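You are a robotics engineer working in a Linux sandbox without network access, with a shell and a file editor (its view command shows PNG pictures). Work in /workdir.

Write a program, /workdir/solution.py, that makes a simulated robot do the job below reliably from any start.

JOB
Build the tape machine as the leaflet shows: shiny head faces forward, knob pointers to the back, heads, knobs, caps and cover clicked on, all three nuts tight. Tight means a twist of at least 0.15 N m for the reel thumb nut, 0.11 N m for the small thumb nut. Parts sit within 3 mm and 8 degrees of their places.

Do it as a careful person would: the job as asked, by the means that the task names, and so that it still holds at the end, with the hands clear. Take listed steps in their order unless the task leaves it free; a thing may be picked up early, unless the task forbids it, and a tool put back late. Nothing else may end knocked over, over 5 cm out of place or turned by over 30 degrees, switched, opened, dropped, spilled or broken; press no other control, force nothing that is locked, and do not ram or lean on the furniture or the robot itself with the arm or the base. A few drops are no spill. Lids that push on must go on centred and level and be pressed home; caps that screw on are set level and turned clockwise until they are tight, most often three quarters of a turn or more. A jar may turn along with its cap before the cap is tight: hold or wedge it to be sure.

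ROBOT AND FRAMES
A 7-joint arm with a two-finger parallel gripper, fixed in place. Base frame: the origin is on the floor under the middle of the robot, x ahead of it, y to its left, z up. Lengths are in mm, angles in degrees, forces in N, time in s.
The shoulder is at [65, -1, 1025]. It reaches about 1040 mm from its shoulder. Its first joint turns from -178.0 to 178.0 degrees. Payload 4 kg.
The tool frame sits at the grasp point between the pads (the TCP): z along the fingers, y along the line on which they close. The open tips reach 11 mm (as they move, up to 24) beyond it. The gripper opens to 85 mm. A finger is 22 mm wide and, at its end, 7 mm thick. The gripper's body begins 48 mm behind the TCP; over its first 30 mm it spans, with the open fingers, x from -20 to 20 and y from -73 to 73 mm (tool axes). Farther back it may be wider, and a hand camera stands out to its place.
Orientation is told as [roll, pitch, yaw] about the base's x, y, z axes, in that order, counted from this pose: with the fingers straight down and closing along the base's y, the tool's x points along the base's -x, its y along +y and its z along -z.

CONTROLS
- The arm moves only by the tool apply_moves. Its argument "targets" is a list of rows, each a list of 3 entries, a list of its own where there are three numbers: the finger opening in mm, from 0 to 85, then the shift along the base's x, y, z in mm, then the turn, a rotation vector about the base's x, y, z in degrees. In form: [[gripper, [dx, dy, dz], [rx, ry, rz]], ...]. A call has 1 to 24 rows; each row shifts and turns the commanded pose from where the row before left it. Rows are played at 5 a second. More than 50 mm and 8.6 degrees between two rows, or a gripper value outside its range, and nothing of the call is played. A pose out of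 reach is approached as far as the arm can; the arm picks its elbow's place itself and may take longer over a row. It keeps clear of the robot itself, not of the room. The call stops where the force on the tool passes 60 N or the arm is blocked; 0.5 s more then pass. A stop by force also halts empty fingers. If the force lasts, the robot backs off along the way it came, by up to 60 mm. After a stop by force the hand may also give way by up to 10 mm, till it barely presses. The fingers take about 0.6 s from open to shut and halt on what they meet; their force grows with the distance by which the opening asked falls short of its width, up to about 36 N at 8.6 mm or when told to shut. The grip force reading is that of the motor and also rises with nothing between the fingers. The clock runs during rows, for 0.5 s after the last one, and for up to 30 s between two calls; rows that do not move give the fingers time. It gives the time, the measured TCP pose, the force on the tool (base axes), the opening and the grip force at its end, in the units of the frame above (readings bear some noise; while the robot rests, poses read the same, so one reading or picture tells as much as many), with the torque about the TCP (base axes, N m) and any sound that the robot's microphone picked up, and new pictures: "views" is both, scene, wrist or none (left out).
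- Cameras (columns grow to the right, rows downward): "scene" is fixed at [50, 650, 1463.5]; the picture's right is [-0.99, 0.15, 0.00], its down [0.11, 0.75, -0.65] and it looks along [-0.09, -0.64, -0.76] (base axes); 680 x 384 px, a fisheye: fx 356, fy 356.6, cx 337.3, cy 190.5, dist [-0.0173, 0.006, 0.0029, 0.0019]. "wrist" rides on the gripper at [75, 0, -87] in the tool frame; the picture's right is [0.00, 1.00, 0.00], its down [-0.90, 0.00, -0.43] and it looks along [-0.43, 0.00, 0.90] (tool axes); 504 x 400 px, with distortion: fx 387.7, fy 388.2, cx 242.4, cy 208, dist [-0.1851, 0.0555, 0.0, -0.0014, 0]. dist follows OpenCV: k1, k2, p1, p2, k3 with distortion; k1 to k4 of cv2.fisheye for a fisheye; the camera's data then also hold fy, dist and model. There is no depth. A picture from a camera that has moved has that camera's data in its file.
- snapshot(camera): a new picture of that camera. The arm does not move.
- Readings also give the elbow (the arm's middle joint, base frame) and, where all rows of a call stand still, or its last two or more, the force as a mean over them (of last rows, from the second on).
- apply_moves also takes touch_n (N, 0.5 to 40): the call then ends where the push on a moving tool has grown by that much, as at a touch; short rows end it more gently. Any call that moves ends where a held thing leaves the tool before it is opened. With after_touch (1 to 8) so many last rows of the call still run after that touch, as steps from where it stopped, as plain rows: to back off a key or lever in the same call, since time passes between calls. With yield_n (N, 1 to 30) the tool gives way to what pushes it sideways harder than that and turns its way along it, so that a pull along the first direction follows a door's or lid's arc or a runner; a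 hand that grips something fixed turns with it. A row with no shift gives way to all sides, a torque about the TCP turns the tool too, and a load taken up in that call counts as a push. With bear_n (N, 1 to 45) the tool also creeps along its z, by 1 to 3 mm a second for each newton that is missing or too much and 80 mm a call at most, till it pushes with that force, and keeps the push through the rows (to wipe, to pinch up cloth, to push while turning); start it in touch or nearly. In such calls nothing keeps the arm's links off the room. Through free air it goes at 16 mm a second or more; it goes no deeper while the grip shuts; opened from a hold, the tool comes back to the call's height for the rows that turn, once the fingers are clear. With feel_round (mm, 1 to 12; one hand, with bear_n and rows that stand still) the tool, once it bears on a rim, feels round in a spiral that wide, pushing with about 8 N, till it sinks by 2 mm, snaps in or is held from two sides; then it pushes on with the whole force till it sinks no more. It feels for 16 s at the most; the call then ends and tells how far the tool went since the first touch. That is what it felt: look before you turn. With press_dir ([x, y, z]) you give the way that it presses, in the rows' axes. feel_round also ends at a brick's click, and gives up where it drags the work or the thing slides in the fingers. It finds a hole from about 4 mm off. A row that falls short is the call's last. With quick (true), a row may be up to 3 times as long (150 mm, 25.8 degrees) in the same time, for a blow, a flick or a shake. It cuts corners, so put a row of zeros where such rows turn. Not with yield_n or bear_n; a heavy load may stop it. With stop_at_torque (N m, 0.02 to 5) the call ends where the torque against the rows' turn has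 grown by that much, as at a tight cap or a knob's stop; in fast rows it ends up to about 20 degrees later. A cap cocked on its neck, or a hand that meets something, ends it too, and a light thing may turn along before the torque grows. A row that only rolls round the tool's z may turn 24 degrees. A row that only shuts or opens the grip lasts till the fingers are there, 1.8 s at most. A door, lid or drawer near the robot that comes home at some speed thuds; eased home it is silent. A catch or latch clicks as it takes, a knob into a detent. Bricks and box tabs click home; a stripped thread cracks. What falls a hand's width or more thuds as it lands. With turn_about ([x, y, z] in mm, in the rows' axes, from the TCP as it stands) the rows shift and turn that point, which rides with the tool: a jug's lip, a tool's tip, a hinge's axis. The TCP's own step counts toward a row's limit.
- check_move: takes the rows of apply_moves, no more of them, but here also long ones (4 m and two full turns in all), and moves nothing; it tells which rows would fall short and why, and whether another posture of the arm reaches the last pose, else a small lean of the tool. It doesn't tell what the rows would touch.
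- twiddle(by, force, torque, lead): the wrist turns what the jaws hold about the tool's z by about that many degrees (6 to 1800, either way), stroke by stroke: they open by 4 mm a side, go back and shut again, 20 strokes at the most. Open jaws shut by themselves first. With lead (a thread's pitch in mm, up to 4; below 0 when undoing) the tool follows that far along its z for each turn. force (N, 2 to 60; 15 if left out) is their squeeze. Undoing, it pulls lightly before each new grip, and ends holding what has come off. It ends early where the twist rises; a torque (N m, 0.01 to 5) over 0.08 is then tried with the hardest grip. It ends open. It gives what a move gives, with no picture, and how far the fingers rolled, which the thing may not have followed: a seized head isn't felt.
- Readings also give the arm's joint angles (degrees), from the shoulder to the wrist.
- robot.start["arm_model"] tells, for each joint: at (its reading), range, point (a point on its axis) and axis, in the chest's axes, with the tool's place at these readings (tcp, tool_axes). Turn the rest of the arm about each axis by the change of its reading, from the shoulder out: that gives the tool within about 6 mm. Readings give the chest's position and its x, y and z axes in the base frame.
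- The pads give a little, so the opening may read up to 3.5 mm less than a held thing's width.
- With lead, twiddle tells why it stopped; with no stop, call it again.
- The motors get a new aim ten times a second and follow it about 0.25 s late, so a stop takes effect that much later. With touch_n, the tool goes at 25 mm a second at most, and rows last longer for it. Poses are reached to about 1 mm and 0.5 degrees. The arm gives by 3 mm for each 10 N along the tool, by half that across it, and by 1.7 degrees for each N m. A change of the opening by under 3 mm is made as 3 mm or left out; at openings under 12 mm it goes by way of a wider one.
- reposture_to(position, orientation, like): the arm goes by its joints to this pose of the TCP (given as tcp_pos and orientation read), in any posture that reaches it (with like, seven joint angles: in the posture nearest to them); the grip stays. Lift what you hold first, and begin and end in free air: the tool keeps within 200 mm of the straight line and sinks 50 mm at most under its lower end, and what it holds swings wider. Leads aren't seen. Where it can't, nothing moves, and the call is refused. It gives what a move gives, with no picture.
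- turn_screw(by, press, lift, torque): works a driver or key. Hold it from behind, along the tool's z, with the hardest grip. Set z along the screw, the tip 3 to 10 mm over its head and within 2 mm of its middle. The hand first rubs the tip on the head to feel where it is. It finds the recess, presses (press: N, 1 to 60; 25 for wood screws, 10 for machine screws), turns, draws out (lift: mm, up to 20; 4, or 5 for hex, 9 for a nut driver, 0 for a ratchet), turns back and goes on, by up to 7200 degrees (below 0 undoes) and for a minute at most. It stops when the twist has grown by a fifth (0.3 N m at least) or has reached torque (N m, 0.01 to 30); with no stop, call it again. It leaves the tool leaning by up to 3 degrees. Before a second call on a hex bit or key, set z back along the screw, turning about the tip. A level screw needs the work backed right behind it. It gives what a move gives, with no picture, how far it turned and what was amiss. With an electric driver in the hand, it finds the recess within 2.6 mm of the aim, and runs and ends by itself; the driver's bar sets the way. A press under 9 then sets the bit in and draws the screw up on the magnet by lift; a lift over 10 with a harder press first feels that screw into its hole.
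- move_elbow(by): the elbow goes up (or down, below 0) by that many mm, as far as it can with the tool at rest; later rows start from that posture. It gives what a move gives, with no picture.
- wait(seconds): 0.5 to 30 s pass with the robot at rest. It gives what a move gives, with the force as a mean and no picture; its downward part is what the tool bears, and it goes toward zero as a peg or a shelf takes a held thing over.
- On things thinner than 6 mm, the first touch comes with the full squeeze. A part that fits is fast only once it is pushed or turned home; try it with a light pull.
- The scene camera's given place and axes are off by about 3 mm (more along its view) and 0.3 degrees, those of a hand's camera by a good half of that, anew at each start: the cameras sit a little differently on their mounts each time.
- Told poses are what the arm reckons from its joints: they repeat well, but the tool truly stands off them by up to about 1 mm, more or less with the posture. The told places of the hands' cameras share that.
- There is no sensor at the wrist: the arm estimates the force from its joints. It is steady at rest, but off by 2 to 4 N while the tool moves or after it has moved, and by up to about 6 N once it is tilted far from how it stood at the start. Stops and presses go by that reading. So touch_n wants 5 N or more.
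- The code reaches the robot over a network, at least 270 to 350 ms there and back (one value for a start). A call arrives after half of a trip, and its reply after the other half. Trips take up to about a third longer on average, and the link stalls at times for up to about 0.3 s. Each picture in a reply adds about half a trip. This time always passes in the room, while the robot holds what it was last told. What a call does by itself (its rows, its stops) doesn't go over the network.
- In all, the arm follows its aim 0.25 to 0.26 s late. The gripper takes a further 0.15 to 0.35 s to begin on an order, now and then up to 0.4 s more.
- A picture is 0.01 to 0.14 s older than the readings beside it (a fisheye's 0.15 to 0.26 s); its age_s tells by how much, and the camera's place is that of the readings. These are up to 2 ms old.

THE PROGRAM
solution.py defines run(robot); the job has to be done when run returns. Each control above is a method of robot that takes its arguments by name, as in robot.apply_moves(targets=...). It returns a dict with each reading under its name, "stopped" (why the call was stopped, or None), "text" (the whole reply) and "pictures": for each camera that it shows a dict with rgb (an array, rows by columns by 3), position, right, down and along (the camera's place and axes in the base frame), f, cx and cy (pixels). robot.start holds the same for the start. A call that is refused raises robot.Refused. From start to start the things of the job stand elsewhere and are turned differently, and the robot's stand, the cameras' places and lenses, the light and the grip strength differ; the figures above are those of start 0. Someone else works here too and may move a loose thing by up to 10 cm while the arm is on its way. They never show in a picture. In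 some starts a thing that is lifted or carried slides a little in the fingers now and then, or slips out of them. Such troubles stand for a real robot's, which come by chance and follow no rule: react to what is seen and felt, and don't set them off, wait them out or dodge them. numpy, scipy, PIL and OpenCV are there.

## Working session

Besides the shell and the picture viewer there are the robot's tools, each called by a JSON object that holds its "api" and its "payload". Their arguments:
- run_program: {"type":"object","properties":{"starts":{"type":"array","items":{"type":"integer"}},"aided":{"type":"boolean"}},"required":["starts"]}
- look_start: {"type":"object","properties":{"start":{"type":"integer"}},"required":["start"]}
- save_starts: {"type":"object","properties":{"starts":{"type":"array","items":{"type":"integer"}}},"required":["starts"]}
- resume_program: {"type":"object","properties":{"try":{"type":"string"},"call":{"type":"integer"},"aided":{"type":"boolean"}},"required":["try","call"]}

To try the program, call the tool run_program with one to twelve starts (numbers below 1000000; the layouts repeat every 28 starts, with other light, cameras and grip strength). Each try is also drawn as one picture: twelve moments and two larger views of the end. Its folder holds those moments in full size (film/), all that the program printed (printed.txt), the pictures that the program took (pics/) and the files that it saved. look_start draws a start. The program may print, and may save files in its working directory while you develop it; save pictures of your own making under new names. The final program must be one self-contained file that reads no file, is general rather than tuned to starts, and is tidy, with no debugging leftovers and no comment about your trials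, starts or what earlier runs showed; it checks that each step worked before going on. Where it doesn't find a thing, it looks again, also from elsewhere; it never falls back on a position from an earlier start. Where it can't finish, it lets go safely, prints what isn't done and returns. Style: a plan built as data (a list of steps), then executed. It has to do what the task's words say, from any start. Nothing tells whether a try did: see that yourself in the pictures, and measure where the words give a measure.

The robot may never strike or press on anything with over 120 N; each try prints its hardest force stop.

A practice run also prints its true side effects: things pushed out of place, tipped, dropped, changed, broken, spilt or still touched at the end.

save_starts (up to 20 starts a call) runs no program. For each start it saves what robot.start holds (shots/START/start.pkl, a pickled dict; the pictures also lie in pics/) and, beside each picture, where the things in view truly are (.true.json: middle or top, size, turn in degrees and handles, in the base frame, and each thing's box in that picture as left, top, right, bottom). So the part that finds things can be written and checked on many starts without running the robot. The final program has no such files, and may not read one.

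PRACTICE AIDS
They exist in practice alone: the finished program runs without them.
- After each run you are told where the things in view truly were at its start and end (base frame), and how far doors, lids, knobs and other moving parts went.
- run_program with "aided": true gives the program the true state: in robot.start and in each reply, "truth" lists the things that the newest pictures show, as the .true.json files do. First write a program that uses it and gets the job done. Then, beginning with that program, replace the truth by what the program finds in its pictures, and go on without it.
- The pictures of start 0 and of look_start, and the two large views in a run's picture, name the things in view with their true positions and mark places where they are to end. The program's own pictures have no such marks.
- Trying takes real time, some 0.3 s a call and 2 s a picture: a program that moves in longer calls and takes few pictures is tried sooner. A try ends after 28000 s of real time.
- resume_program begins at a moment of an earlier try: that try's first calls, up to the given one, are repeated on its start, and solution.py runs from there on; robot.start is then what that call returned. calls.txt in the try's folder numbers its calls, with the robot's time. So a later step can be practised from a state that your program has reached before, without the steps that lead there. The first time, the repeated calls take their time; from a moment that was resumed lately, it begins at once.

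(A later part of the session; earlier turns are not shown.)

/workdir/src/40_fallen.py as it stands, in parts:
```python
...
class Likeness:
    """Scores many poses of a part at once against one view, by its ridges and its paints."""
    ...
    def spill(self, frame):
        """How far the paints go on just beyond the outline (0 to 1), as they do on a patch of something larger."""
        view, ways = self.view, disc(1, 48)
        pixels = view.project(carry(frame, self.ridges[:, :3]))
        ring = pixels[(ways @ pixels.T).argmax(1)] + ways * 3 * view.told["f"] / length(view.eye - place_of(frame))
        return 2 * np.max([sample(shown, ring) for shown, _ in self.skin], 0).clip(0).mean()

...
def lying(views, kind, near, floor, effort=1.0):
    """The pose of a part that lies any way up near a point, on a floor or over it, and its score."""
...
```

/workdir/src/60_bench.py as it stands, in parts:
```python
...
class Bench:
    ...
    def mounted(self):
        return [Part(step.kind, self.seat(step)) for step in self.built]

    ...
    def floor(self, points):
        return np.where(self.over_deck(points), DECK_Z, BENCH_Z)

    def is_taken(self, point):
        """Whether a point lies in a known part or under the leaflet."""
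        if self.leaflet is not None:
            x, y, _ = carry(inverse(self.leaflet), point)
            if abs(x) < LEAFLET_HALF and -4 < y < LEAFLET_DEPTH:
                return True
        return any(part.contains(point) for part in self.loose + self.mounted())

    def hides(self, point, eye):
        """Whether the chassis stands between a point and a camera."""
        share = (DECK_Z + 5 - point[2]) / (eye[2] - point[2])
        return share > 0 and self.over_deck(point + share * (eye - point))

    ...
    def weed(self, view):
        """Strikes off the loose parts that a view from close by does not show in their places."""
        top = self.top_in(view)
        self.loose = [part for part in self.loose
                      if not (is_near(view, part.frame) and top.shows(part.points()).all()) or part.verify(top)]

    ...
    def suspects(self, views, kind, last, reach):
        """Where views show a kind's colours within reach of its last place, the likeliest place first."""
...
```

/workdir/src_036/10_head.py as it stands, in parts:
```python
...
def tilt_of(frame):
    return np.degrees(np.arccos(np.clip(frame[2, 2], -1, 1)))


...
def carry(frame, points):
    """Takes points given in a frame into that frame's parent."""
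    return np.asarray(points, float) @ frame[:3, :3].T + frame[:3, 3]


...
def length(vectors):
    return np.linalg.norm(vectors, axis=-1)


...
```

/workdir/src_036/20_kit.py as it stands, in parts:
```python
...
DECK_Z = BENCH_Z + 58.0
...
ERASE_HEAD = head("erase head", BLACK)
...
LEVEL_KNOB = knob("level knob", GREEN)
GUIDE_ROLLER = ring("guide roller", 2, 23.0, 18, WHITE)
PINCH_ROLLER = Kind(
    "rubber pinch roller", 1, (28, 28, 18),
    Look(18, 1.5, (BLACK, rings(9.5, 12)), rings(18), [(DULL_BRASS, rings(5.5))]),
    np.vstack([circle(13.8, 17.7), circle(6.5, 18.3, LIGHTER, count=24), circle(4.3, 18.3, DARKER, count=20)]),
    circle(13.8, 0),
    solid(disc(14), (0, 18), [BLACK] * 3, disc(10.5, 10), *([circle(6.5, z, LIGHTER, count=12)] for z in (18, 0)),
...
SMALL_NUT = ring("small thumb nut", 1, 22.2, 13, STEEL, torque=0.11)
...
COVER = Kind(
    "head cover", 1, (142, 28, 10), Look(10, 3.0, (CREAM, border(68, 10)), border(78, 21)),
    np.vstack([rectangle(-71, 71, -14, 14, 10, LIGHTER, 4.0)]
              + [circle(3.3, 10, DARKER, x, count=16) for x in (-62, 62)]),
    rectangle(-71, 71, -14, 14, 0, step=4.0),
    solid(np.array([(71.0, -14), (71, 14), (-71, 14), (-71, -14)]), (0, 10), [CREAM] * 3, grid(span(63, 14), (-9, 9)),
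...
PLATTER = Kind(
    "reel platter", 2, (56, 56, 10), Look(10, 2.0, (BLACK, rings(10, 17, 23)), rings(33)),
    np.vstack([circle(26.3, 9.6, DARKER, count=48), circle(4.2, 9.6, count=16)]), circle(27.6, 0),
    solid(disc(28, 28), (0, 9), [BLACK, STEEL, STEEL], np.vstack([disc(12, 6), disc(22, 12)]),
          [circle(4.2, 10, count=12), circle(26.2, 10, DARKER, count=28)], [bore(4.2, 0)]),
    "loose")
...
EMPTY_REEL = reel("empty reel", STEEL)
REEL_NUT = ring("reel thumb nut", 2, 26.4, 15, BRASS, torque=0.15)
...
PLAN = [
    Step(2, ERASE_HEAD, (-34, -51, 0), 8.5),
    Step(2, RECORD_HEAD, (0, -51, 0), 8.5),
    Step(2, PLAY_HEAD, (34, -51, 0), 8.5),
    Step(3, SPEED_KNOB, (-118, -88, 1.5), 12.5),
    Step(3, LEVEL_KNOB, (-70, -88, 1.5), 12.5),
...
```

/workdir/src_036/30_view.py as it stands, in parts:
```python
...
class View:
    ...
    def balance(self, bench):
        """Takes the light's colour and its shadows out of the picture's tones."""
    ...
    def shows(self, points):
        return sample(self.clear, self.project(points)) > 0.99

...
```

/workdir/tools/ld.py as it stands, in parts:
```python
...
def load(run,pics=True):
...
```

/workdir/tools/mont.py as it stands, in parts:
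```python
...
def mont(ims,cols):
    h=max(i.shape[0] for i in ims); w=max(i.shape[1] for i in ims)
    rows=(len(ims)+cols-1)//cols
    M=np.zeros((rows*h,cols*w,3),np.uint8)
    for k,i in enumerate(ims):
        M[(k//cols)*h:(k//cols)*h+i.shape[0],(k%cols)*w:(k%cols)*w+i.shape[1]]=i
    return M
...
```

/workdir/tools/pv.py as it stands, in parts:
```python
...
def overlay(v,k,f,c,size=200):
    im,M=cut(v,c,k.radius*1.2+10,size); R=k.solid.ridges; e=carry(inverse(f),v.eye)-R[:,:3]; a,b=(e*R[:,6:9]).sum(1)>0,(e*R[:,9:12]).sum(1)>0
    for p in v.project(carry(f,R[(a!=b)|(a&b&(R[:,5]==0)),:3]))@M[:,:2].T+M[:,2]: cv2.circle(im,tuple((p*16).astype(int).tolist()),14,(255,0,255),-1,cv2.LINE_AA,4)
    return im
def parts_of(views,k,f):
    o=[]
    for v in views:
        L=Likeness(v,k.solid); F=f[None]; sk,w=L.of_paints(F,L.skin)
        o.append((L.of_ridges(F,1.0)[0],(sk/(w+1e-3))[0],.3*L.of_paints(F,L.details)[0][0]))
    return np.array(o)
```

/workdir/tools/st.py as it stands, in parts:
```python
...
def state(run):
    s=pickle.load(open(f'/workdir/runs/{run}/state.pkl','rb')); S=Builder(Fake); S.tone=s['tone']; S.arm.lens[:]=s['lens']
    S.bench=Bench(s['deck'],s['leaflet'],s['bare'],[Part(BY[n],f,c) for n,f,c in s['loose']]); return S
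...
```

View /workdir/v/a.png

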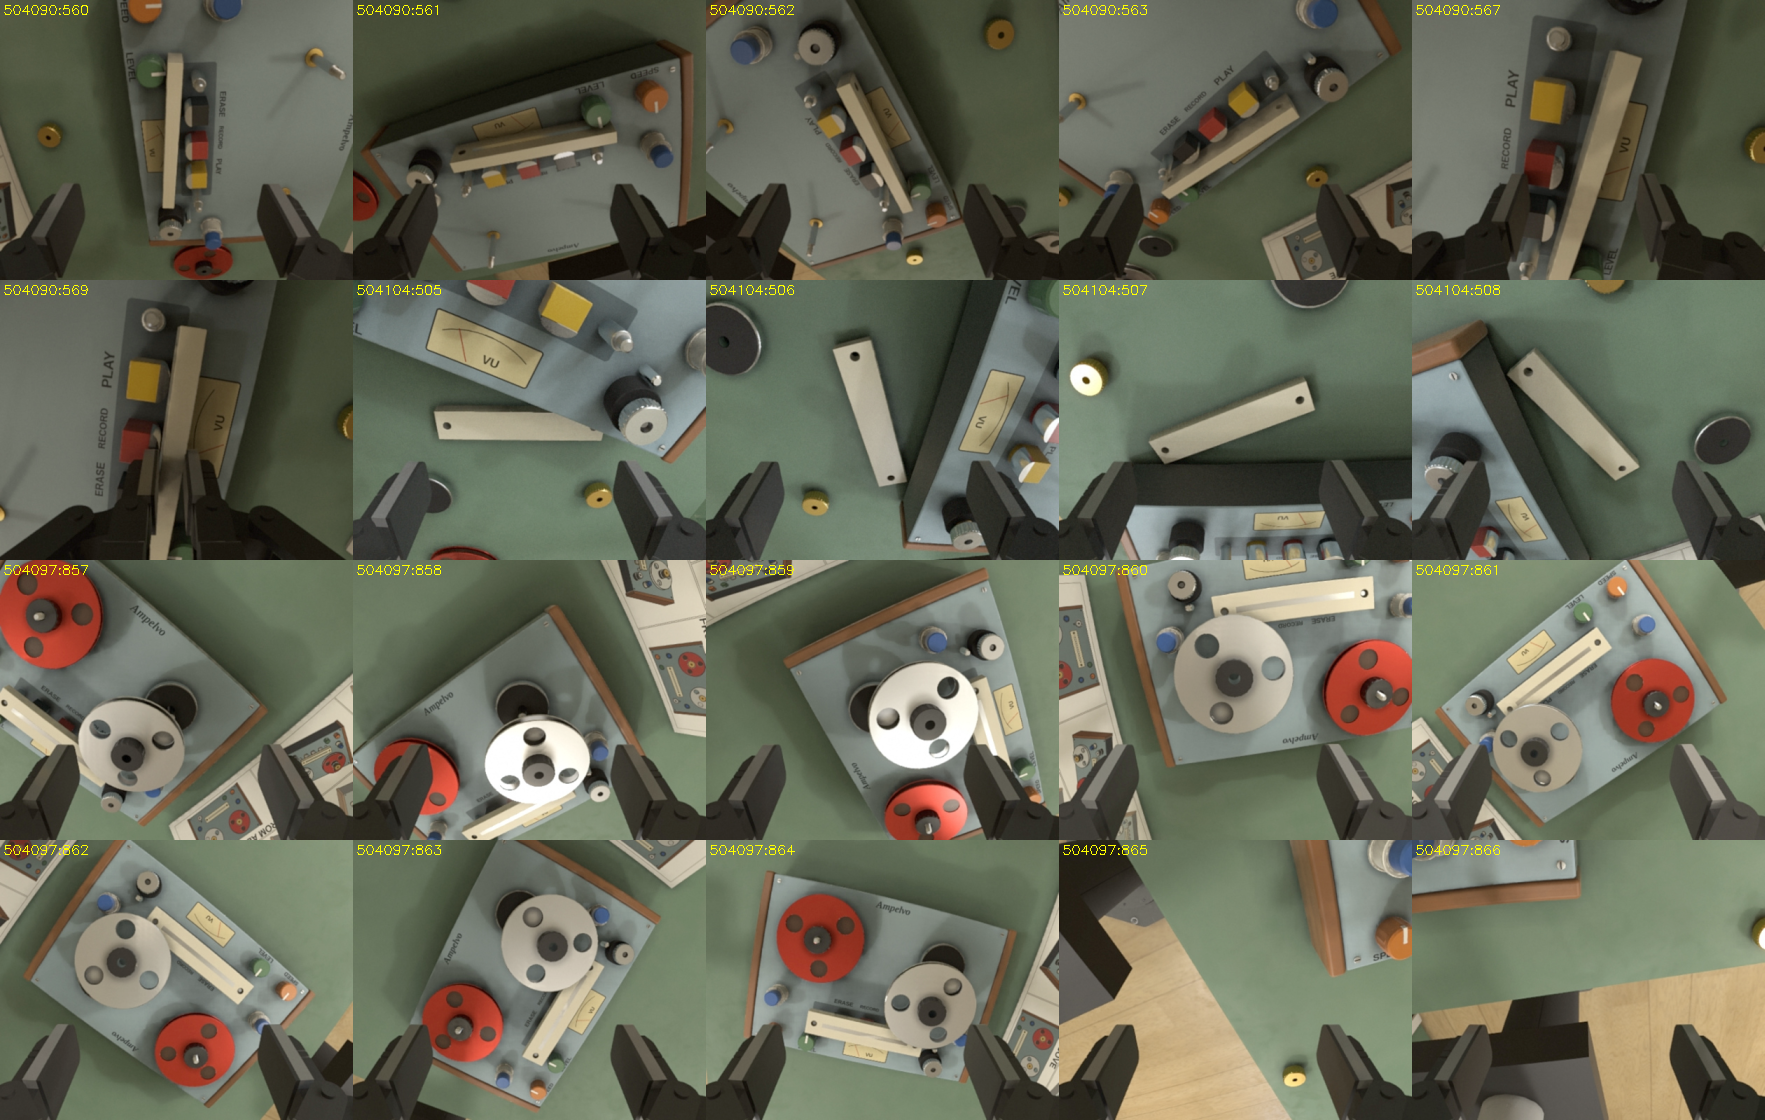

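```bash
cd /workdir && cat > /tmp/a.py <<'EOF'
exec(open('/workdir/tools/pv.py').read())
run='037_start504097'; S=state(run); B=S.bench; B.built=PLAN[:15]; B.loose=[p for p in B.loose if p.kind is REEL_NUT]; R=load(run,False); k=EMPTY_REEL
def VV(a,b): return [RV({**r,'pictures':{'wrist':{**r['pictures']['wrist'],'rgb':cv2.imdecode(r['pictures']['wrist']['rgb'],1)}}},S.arm.lens).balance(S.tone) for n,_,_,r in R[a:b+1] if 'wrist' in r['pictures']]
T=np.array([595,-71,851.]); ims=[]
for a,b,reach in ((857,860,220),(861,864,500)):
    V=VV(a,b); su=B.suspects(V,k,np.array([*R[856][3]['tcp_pos'][:2],798]),reach); print(R[856][3]['tcp_pos'],[p.round().astype(int).tolist() for p in su[:16]])
    for p,eff in ((su[0],.4),(T,.4),(T,2)):
        f,s=lying(V,k,p,DECK_Z,eff); c=carry(f,k.centre); print(p,eff,c,round(tilt_of(f)),round(s,2),parts_of(V,k,f).mean(0),np.array([Likeness(v,k.solid).spill(f) for v in V]),B.is_taken(c))
        ims+=[overlay(v,k,f,T) for v in V]
cv2.imwrite('/workdir/v/a.png',mont(ims,8))
EOF
python3 /tmp/a.py; for s in 504090 504097; do awk '/^[0-9]/{n=$1} /^##/{print n, $0}' runs/037_start$s/calls.log | grep -B9 -A8 -m1 'nowhere to be' | sed 's/np.float64//g; s/\.0\b//g' | cut -c1-170; done
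```

```text
[611.8, -29.6, 923.5] [[561, -114, 836]]
[ 560.8 -113.6  836. ] 0.4 [592.55 -73.13 838.25] 9 -0.35 [0.29 0.41 0.12] [0.41 0.55 0.51 0.68] False
[595. -71. 851.] 0.4 [594.94 -71.74 850.41] 5 0.71 [0.83 0.42 0.12] [0.16 0.34 0.31 0.32] False
[595. -71. 851.] 2 [595.03 -71.68 850.66] 6 0.7 [0.86 0.42 0.12] [0.18 0.37 0.32 0.33] False
[611.8, -29.6, 923.5] [[594, -39, 824], [567, -111, 836], [258, -129, 754]]
[593.8 -38.6 824. ] 0.4 [595.65 -71.58 848.28] 12 0.06 [0.49 0.44 0.13] [0.48 0.59 0.42 0.35] False
[595. -71. 851.] 0.4 [595.11 -71.65 848.9 ] 7 0.56 [0.69 0.46 0.13] [0.36 0.41 0.23 0.26] False
[595. -71. 851.] 2 [594.91 -71.7  850.33] 7 0.61 [0.72 0.46 0.13] [0.36 0.37 0.24 0.25] False
117 ## low level knob [0.17 0.35 0.  ] 0.53
118 ## closed 22 22
118 ## gauge [ 0.08 -0.12  0.  ] 0.59 0.47
120 ## TROUBLE DROPPED
124 ## guesses []
128 ## guesses [([588, 124, 752], (0.21))]
132 ## examined [583.1  126.87 752.87] 72.54 -0.28 TRUE [ -41.1 -135.9   74.1] 0
141 ## guesses [([541, -9, 827], (0.35))]
145 ## examined [539.53  -7.31 809.39] 163.8 -0 TRUE [ 2.5 -1.7 17.6] 0
145 ## TROUBLE the level knob is nowhere to be seen
171 ## TROUBLE no level knob is to be seen standing on the bench
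175 ## guesses [([542, -9, 828], (1.01)), ([599, -70, 754], (0.25))]
179 ## examined [541.8  -10.25 826.65] 3.03 1.12 TRUE [0.2 1.2 0.4] 0
179 ## rescue 0 204.87 0 False
184 ## closed 22 22
185 ## put down [630.4   -9.78 766.05] 209.98 0 0
191 ## hover level knob [630.11 -10.05 740.  ] True 0.3 True 0
194 ## low level knob [-0.13 -0.14  0.  ] 0.54
37 ## closed 18.9 19
37 ## gauge [-0.34  0.21  0.  ] 0.34 0.71
39 ## TROUBLE DROPPED
45 ## guesses [([682, -11, 826], (0.41))]
49 ## examined [683.05   8.41 808.84] 75.55 -0.25 TRUE [-191.   -81.4   -1.8] 90
53 ## guesses []
62 ## guesses [([462, -106, 809], (0.44)), ([491, -73, 811], (0.27))]
66 ## examined [ 462.56 -102.91  809.33] 16.53 -0.62 TRUE [29.4 29.9 -2.3] 90
70 ## examined [491.69 -73.98 807.67] 89.05 0.04 TRUE [ 0.3  1.  -0.7] 90
70 ## TROUBLE the erase head is nowhere to be seen
96 ## TROUBLE no erase head is to be seen standing on the bench
100 ## guesses [([469, -277, 753], (0.54)), ([394, -149, 809], (0.48)), ([699, -49, 853], (0.45))]
104 ## examined [ 449.02 -278.16  749.84] 89.88 -0 TRUE [ 43.  205.2  57.2] 90
108 ## examined [ 407.52 -141.18  808.88] 95.96 -0.32 TRUE [84.5 68.2 -1.9] 90
112 ## examined [710.76 -34.94 751.41] 101.66 -0.21 TRUE [-218.8  -38.1   55.6] 90
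116 ## guesses []
125 ## guesses [([591, -120, 810], (0.44)), ([475, -66, 846], (0.37)), ([460, -106, 810], (0.29))]
129 ## examined [ 591.29 -127.53  811.3 ] 18.75 -0.43 TRUE [-99.3  54.5  -4.3] 90
```

View /workdir/v/a.png

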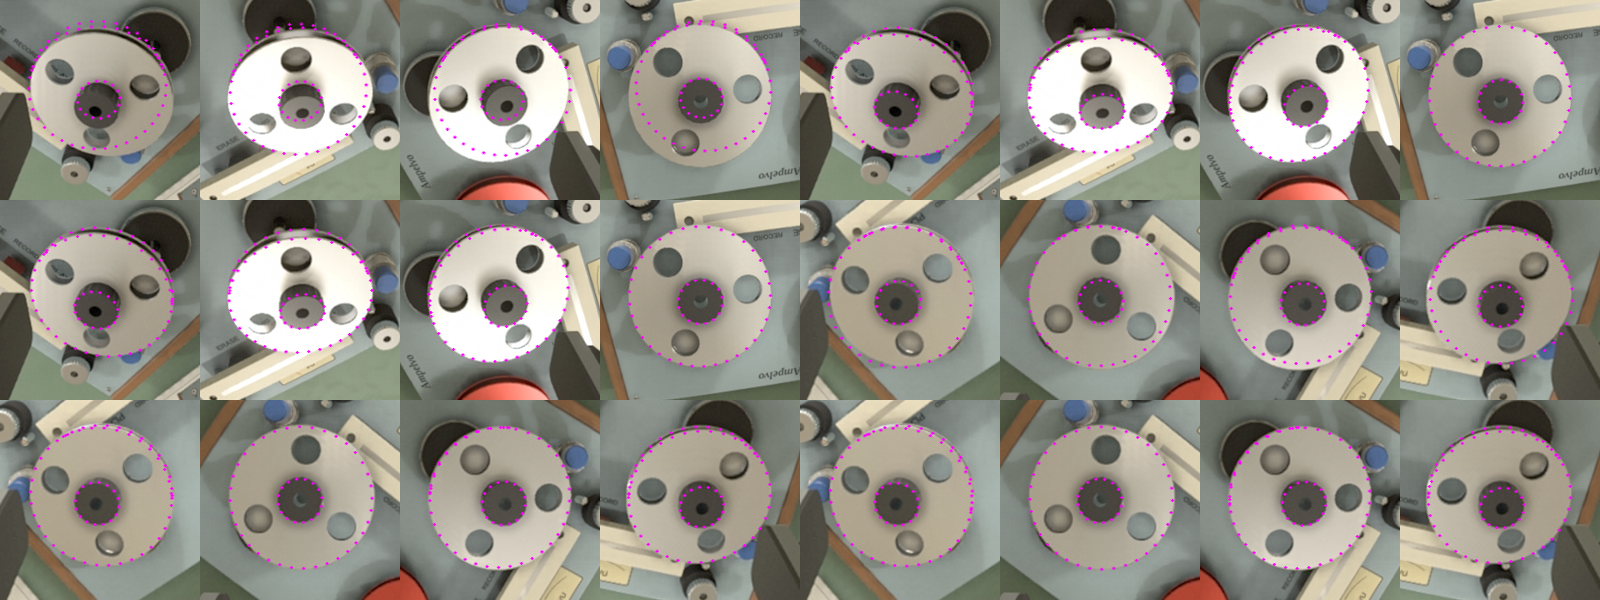

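```bash
cd /workdir && cat > tools/gx.py <<'EOF'
# dev/guess.pkl: for each first look round of a trace: the guesses with raw score and spill, and the close fit
exec(open('/workdir/tools/pv.py').read())
import re
from multiprocessing import Pool
cv2.setNumThreads(0)
SP=Likeness.spill; Likeness.spill=lambda s,f:0.0
def one(run):
    txt=open(f'/workdir/runs/{run}/calls.log').read(); out=[]
    if '## guesses' not in txt: return out
    R=load(run,False); S=state(run); B=S.bench; loose=list(B.loose); n=0; P=[]; first=False; ev=[]
    for l in txt.split('\n'):
        if l.startswith('## step'): i=[k for k,s in enumerate(PLAN) if str(s)==l[3:].strip()][0]
        elif l.startswith('## TROUBLE'): P=[]; first='DROPPED' in l or 'slipped' in l; last=np.array(R[n][3]['tcp_pos'])
        elif l.startswith('## guesses') and first: ev.append((i,last,P,n)); first=False; P=[]
        elif l and l[0]!='#':
            n=int(l.split()[0])
            if ' PIC' in l: P.append(n)
    for i,last,P,n in ev:
        k=PLAN[i].kind
        V=[RV({**r,'pictures':{'wrist':{**r['pictures']['wrist'],'rgb':cv2.imdecode(r['pictures']['wrist']['rgb'],1)}}},S.arm.lens).balance(S.tone) for r in (R[p][3] for p in P)]
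        B.built=PLAN[:i]; need=[s.kind for s in PLAN[i+1:]]; B.loose=[copy(p) for p in loose if p.kind in need]
        if not V: continue
        T={tuple(t['centre']) for p in range(P[0],min(n+5,len(R))) for t in R[p][3].get('truth') or [] if t['name']==k.name}
        T=[np.array(t) for t in T if all(length(t-m.centre)>5 for m in B.mounted())]
        if not(k in(SMALL_NUT,ERASE_HEAD,LEVEL_KNOB,EMPTY_REEL,COVER,PLATTER,GUIDE_ROLLER,PINCH_ROLLER)): continue
        for v in V: B.weed(v)
        G=[]
        for p in B.suspects(V,k,np.r_[last[:2],B.floor(last)],220)[:10]:
            W=[v for v in V if v.shows(p[None])[0] and not B.hides(p,v.eye)]
            if not W: continue
            f,s=lying(W,k,p,B.floor(p),.4); c=carry(f,k.centre)
            G.append((c,s,np.mean([SP(Likeness(v,k.solid),f) for v in W]),B.is_taken(c),min([length(c-t) for t in T],default=-1),len(W)))
        out.append((run,n,k.name,G))
    return out
runs=[f.split('/')[3] for f in sorted(glob.glob('/workdir/runs/03[57]_*/calls.log')+glob.glob('/workdir/runs/02[678]_*/calls.log'))]
with Pool(2) as P: o=sum(P.map(one,runs,1),[])
pickle.dump(o,open('/workdir/dev/guess.pkl','wb')); print(len(o))
EOF
time python3 tools/gx.py
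```

```text
155
real	6m25.192s
user	12m33.706s
sys	0m3.309s
```

```bash
cd /workdir && cat > /tmp/a.py <<'EOF'
import pickle,numpy as np
np.set_printoptions(suppress=True,precision=2,linewidth=200)
o=pickle.load(open('/workdir/dev/guess.pkl','rb'))
have=[x for x in o if any(0<=g[4]<(20 if 'reel' in x[2] or 'cover' in x[2] else 10) for g in x[3])]
print(len(o),len(have),'unlisted',sum(all(g[4]<0 for g in x[3]) and len(x[3])>0 for x in o))
for x in o:
    if x not in have and (not x[3] or x[3][0][4]>=0): print('  miss',x[0],x[1],x[2],[(round(g[4]),round(float(g[1]),2)) for g in sorted(x[3],key=lambda g:g[4])[:2]])
for name,pen in (('none',lambda s:0),('2x',lambda s:2*s),('cap.45',lambda s:min(2*s,.45)),('cap.35',lambda s:min(2*s,.35)),('1x cap.3',lambda s:min(s,.3))):
    r=[];low=[]
    for run,n,k,G in have:
        lim=20 if 'reel' in k or 'cover' in k else 10
        sc=[((g[1]-pen(g[2]))*(not g[3]),0<=g[4]<lim) for g in G]; t=max(s for s,ok in sc if ok); r.append(sum(s>t for s,ok in sc if not ok)); low.append((round(float(t),2),k[:6],run[-6:],n))
    print(name,'ranks',np.bincount(r),sorted(low)[:6])
EOF
python3 /tmp/a.py 2>&1 | tail -40
```

```text
155 123 unlisted 27
  miss 026_start504038 224 guide roller [(198, 1.07), (200, 0.77)]
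  miss 026_start504042 147 level knob []
  miss 026_start616007 49 erase head [(91, -0.08), (136, 0.5)]
  miss 028_start504053 32 erase head [(32, 0.26), (47, 0.31)]
  miss 037_start504090 124 level knob [(18, 0.3), (243, -0.06)]
none ranks [114   3   4   1   0   1] [(0.0, 'reel p', 'rt7033', 317), (0.28, 'level ', '504048', 153), (0.28, 'level ', '616007', 315), (0.37, 'level ', '616074', 210), (0.37, 'rubber', '504090', 323), (0.45, 'level ', '504038', 136)]
2x ranks [116   4   1   1   0   0   0   1] [(-0.35, 'empty ', '504097', 860), (-0.21, 'empty ', '504064', 536), (-0.19, 'erase ', '504064', 43), (-0.1, 'erase ', '504097', 45), (0.0, 'reel p', 'rt7033', 317), (0.2, 'level ', '504048', 153)]
cap.45 ranks [116   5   0   1   0   0   1] [(0.0, 'reel p', 'rt7033', 317), (0.06, 'erase ', '504064', 43), (0.2, 'level ', '504048', 153), (0.23, 'level ', '616074', 210), (0.27, 'empty ', '504097', 860), (0.27, 'level ', '616007', 315)]
cap.35 ranks [116   5   0   1   0   1] [(0.0, 'reel p', 'rt7033', 317), (0.16, 'erase ', '504064', 43), (0.2, 'level ', '504048', 153), (0.23, 'level ', '616074', 210), (0.27, 'level ', '616007', 315), (0.35, 'rubber', '504090', 323)]
1x cap.3 ranks [114   4   3   1   0   0   1] [(0.0, 'reel p', 'rt7033', 317), (0.21, 'erase ', '504064', 43), (0.24, 'level ', '504048', 153), (0.27, 'level ', '616007', 315), (0.3, 'level ', '616074', 210), (0.36, 'rubber', '504090', 323)]
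```

```bash
cd /workdir; ls; wc -l src/*; cat mk.sh; diff -r src src_036
```

```text
__pycache__
dev
mk.sh
pics
runs
shots
solution.py
solution_025.py
solution_036.py
src
src_017
src_024
src_025
src_026
src_028
src_029
src_034
src_036
start0
tools
v
  214 src/10_head.py
  222 src/20_kit.py
  301 src/30_view.py
  126 src/40_fallen.py
  220 src/50_arm.py
  234 src/60_bench.py
  230 src/70_scout.py
   88 src/75_grips.py
  197 src/80_handle.py
  194 src/85_build.py
 2026 total
#!/bin/bash
# ./mk.sh [dev files...] : src + dev files -> solution.py ; without dev files the notes are stripped (final)
cd /workdir
if [ $# -eq 0 ]; then cat src/*.py | grep -v '\.note(' > solution.py; else cat src/*.py "$@" > solution.py; fi
python3 -m py_compile solution.py
python3 /workdir/tools/chk.py | grep -v 'self note'
diff -r src/40_fallen.py src_036/40_fallen.py
54,60d53
<     def spill(self, frame):
<         """How far the paints go on just beyond the outline (0 to 1), as they do on a patch of something larger."""
<         view, ways = self.view, disc(1, 48)
<         pixels = view.project(carry(frame, self.ridges[:, :3]))
<         ring = pixels[(ways @ pixels.T).argmax(1)] + ways * 3 * view.told["f"] / length(view.eye - place_of(frame))
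<         return 2 * np.max([sample(shown, ring) for shown, _ in self.skin], 0).clip(0).mean()
< 
63c56
<         return self.of_ridges(frames, blur) + skin / (weight + 0.1) + 0.3 * self.of_paints(frames, self.details)[0]
---
>         return self.of_ridges(frames, blur) + skin / (weight + 1e-3) + 0.3 * self.of_paints(frames, self.details)[0]
113,114c106
<     score, frame = result[:2]
<     return frame, score - 2 * np.mean([each.spill(frame) for each in judges])
---
>     return result[1], result[0]
diff -r src/50_arm.py src_036/50_arm.py
116,120d115
<     def miss(self, part):
<         """Has a part traced again, from where it was last known to be."""
<         if self.left_at is None:
<             self.left_at = part.centre
< 
diff -r src/60_bench.py src_036/60_bench.py
51c51
<         return self.covers(point, 3.5) and 0 < z < (kind.height if in_hub else kind.look.height)
---
>         return self.covers(point) and 0 < z < (kind.height if in_hub else kind.look.height)
108,115d107
<     def is_taken(self, point):
<         """Whether a point lies in a known part or under the leaflet."""
<         if self.leaflet is not None:
<             x, y, _ = carry(inverse(self.leaflet), point)
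<             if abs(x) < LEAFLET_HALF and -4 < y < LEAFLET_DEPTH:
<                 return True
<         return any(part.contains(point) for part in self.loose + self.mounted())
< 
168,169c160
<         peaks.sort(key=lambda each: -each[1] / (120 + length(each[0] - last)) / (1 + 4 * self.is_taken(each[0])))
<         return [place for place, _ in peaks]
---
>         return [place for place, _ in sorted(peaks, key=lambda each: -each[1] / (120 + length(each[0] - last)))]
diff -r src/70_scout.py src_036/70_scout.py
15d14
< PLAUSIBLE, CONVINCING = 0.2, 0.5     # scores of a part that has been traced
190c189
<         part.score *= not bench.is_taken(part.centre)
---
>         part.score *= not any(other.contains(part.centre) for other in bench.loose + bench.mounted())
207c206
<                            for place in bench.suspects(views, kind, last, reach)[:16]]
---
>                            for place in bench.suspects(views, kind, last, reach)[:12]]
218,219c217
<             if best.score > CONVINCING:
<                 arm.left_at = best.centre
---
>             if best.score > 0.9:
221c219
<         if best.score < PLAUSIBLE:
---
>         if best.score < 0.4:
229a228
>         arm.left_at = best.centre
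diff -r src/80_handle.py src_036/80_handle.py
48c48
<         self.arm.miss(part)
---
>         self.arm.left_at = part.centre
75c75
<             arm.miss(part)
---
>             arm.left_at = part.centre
```

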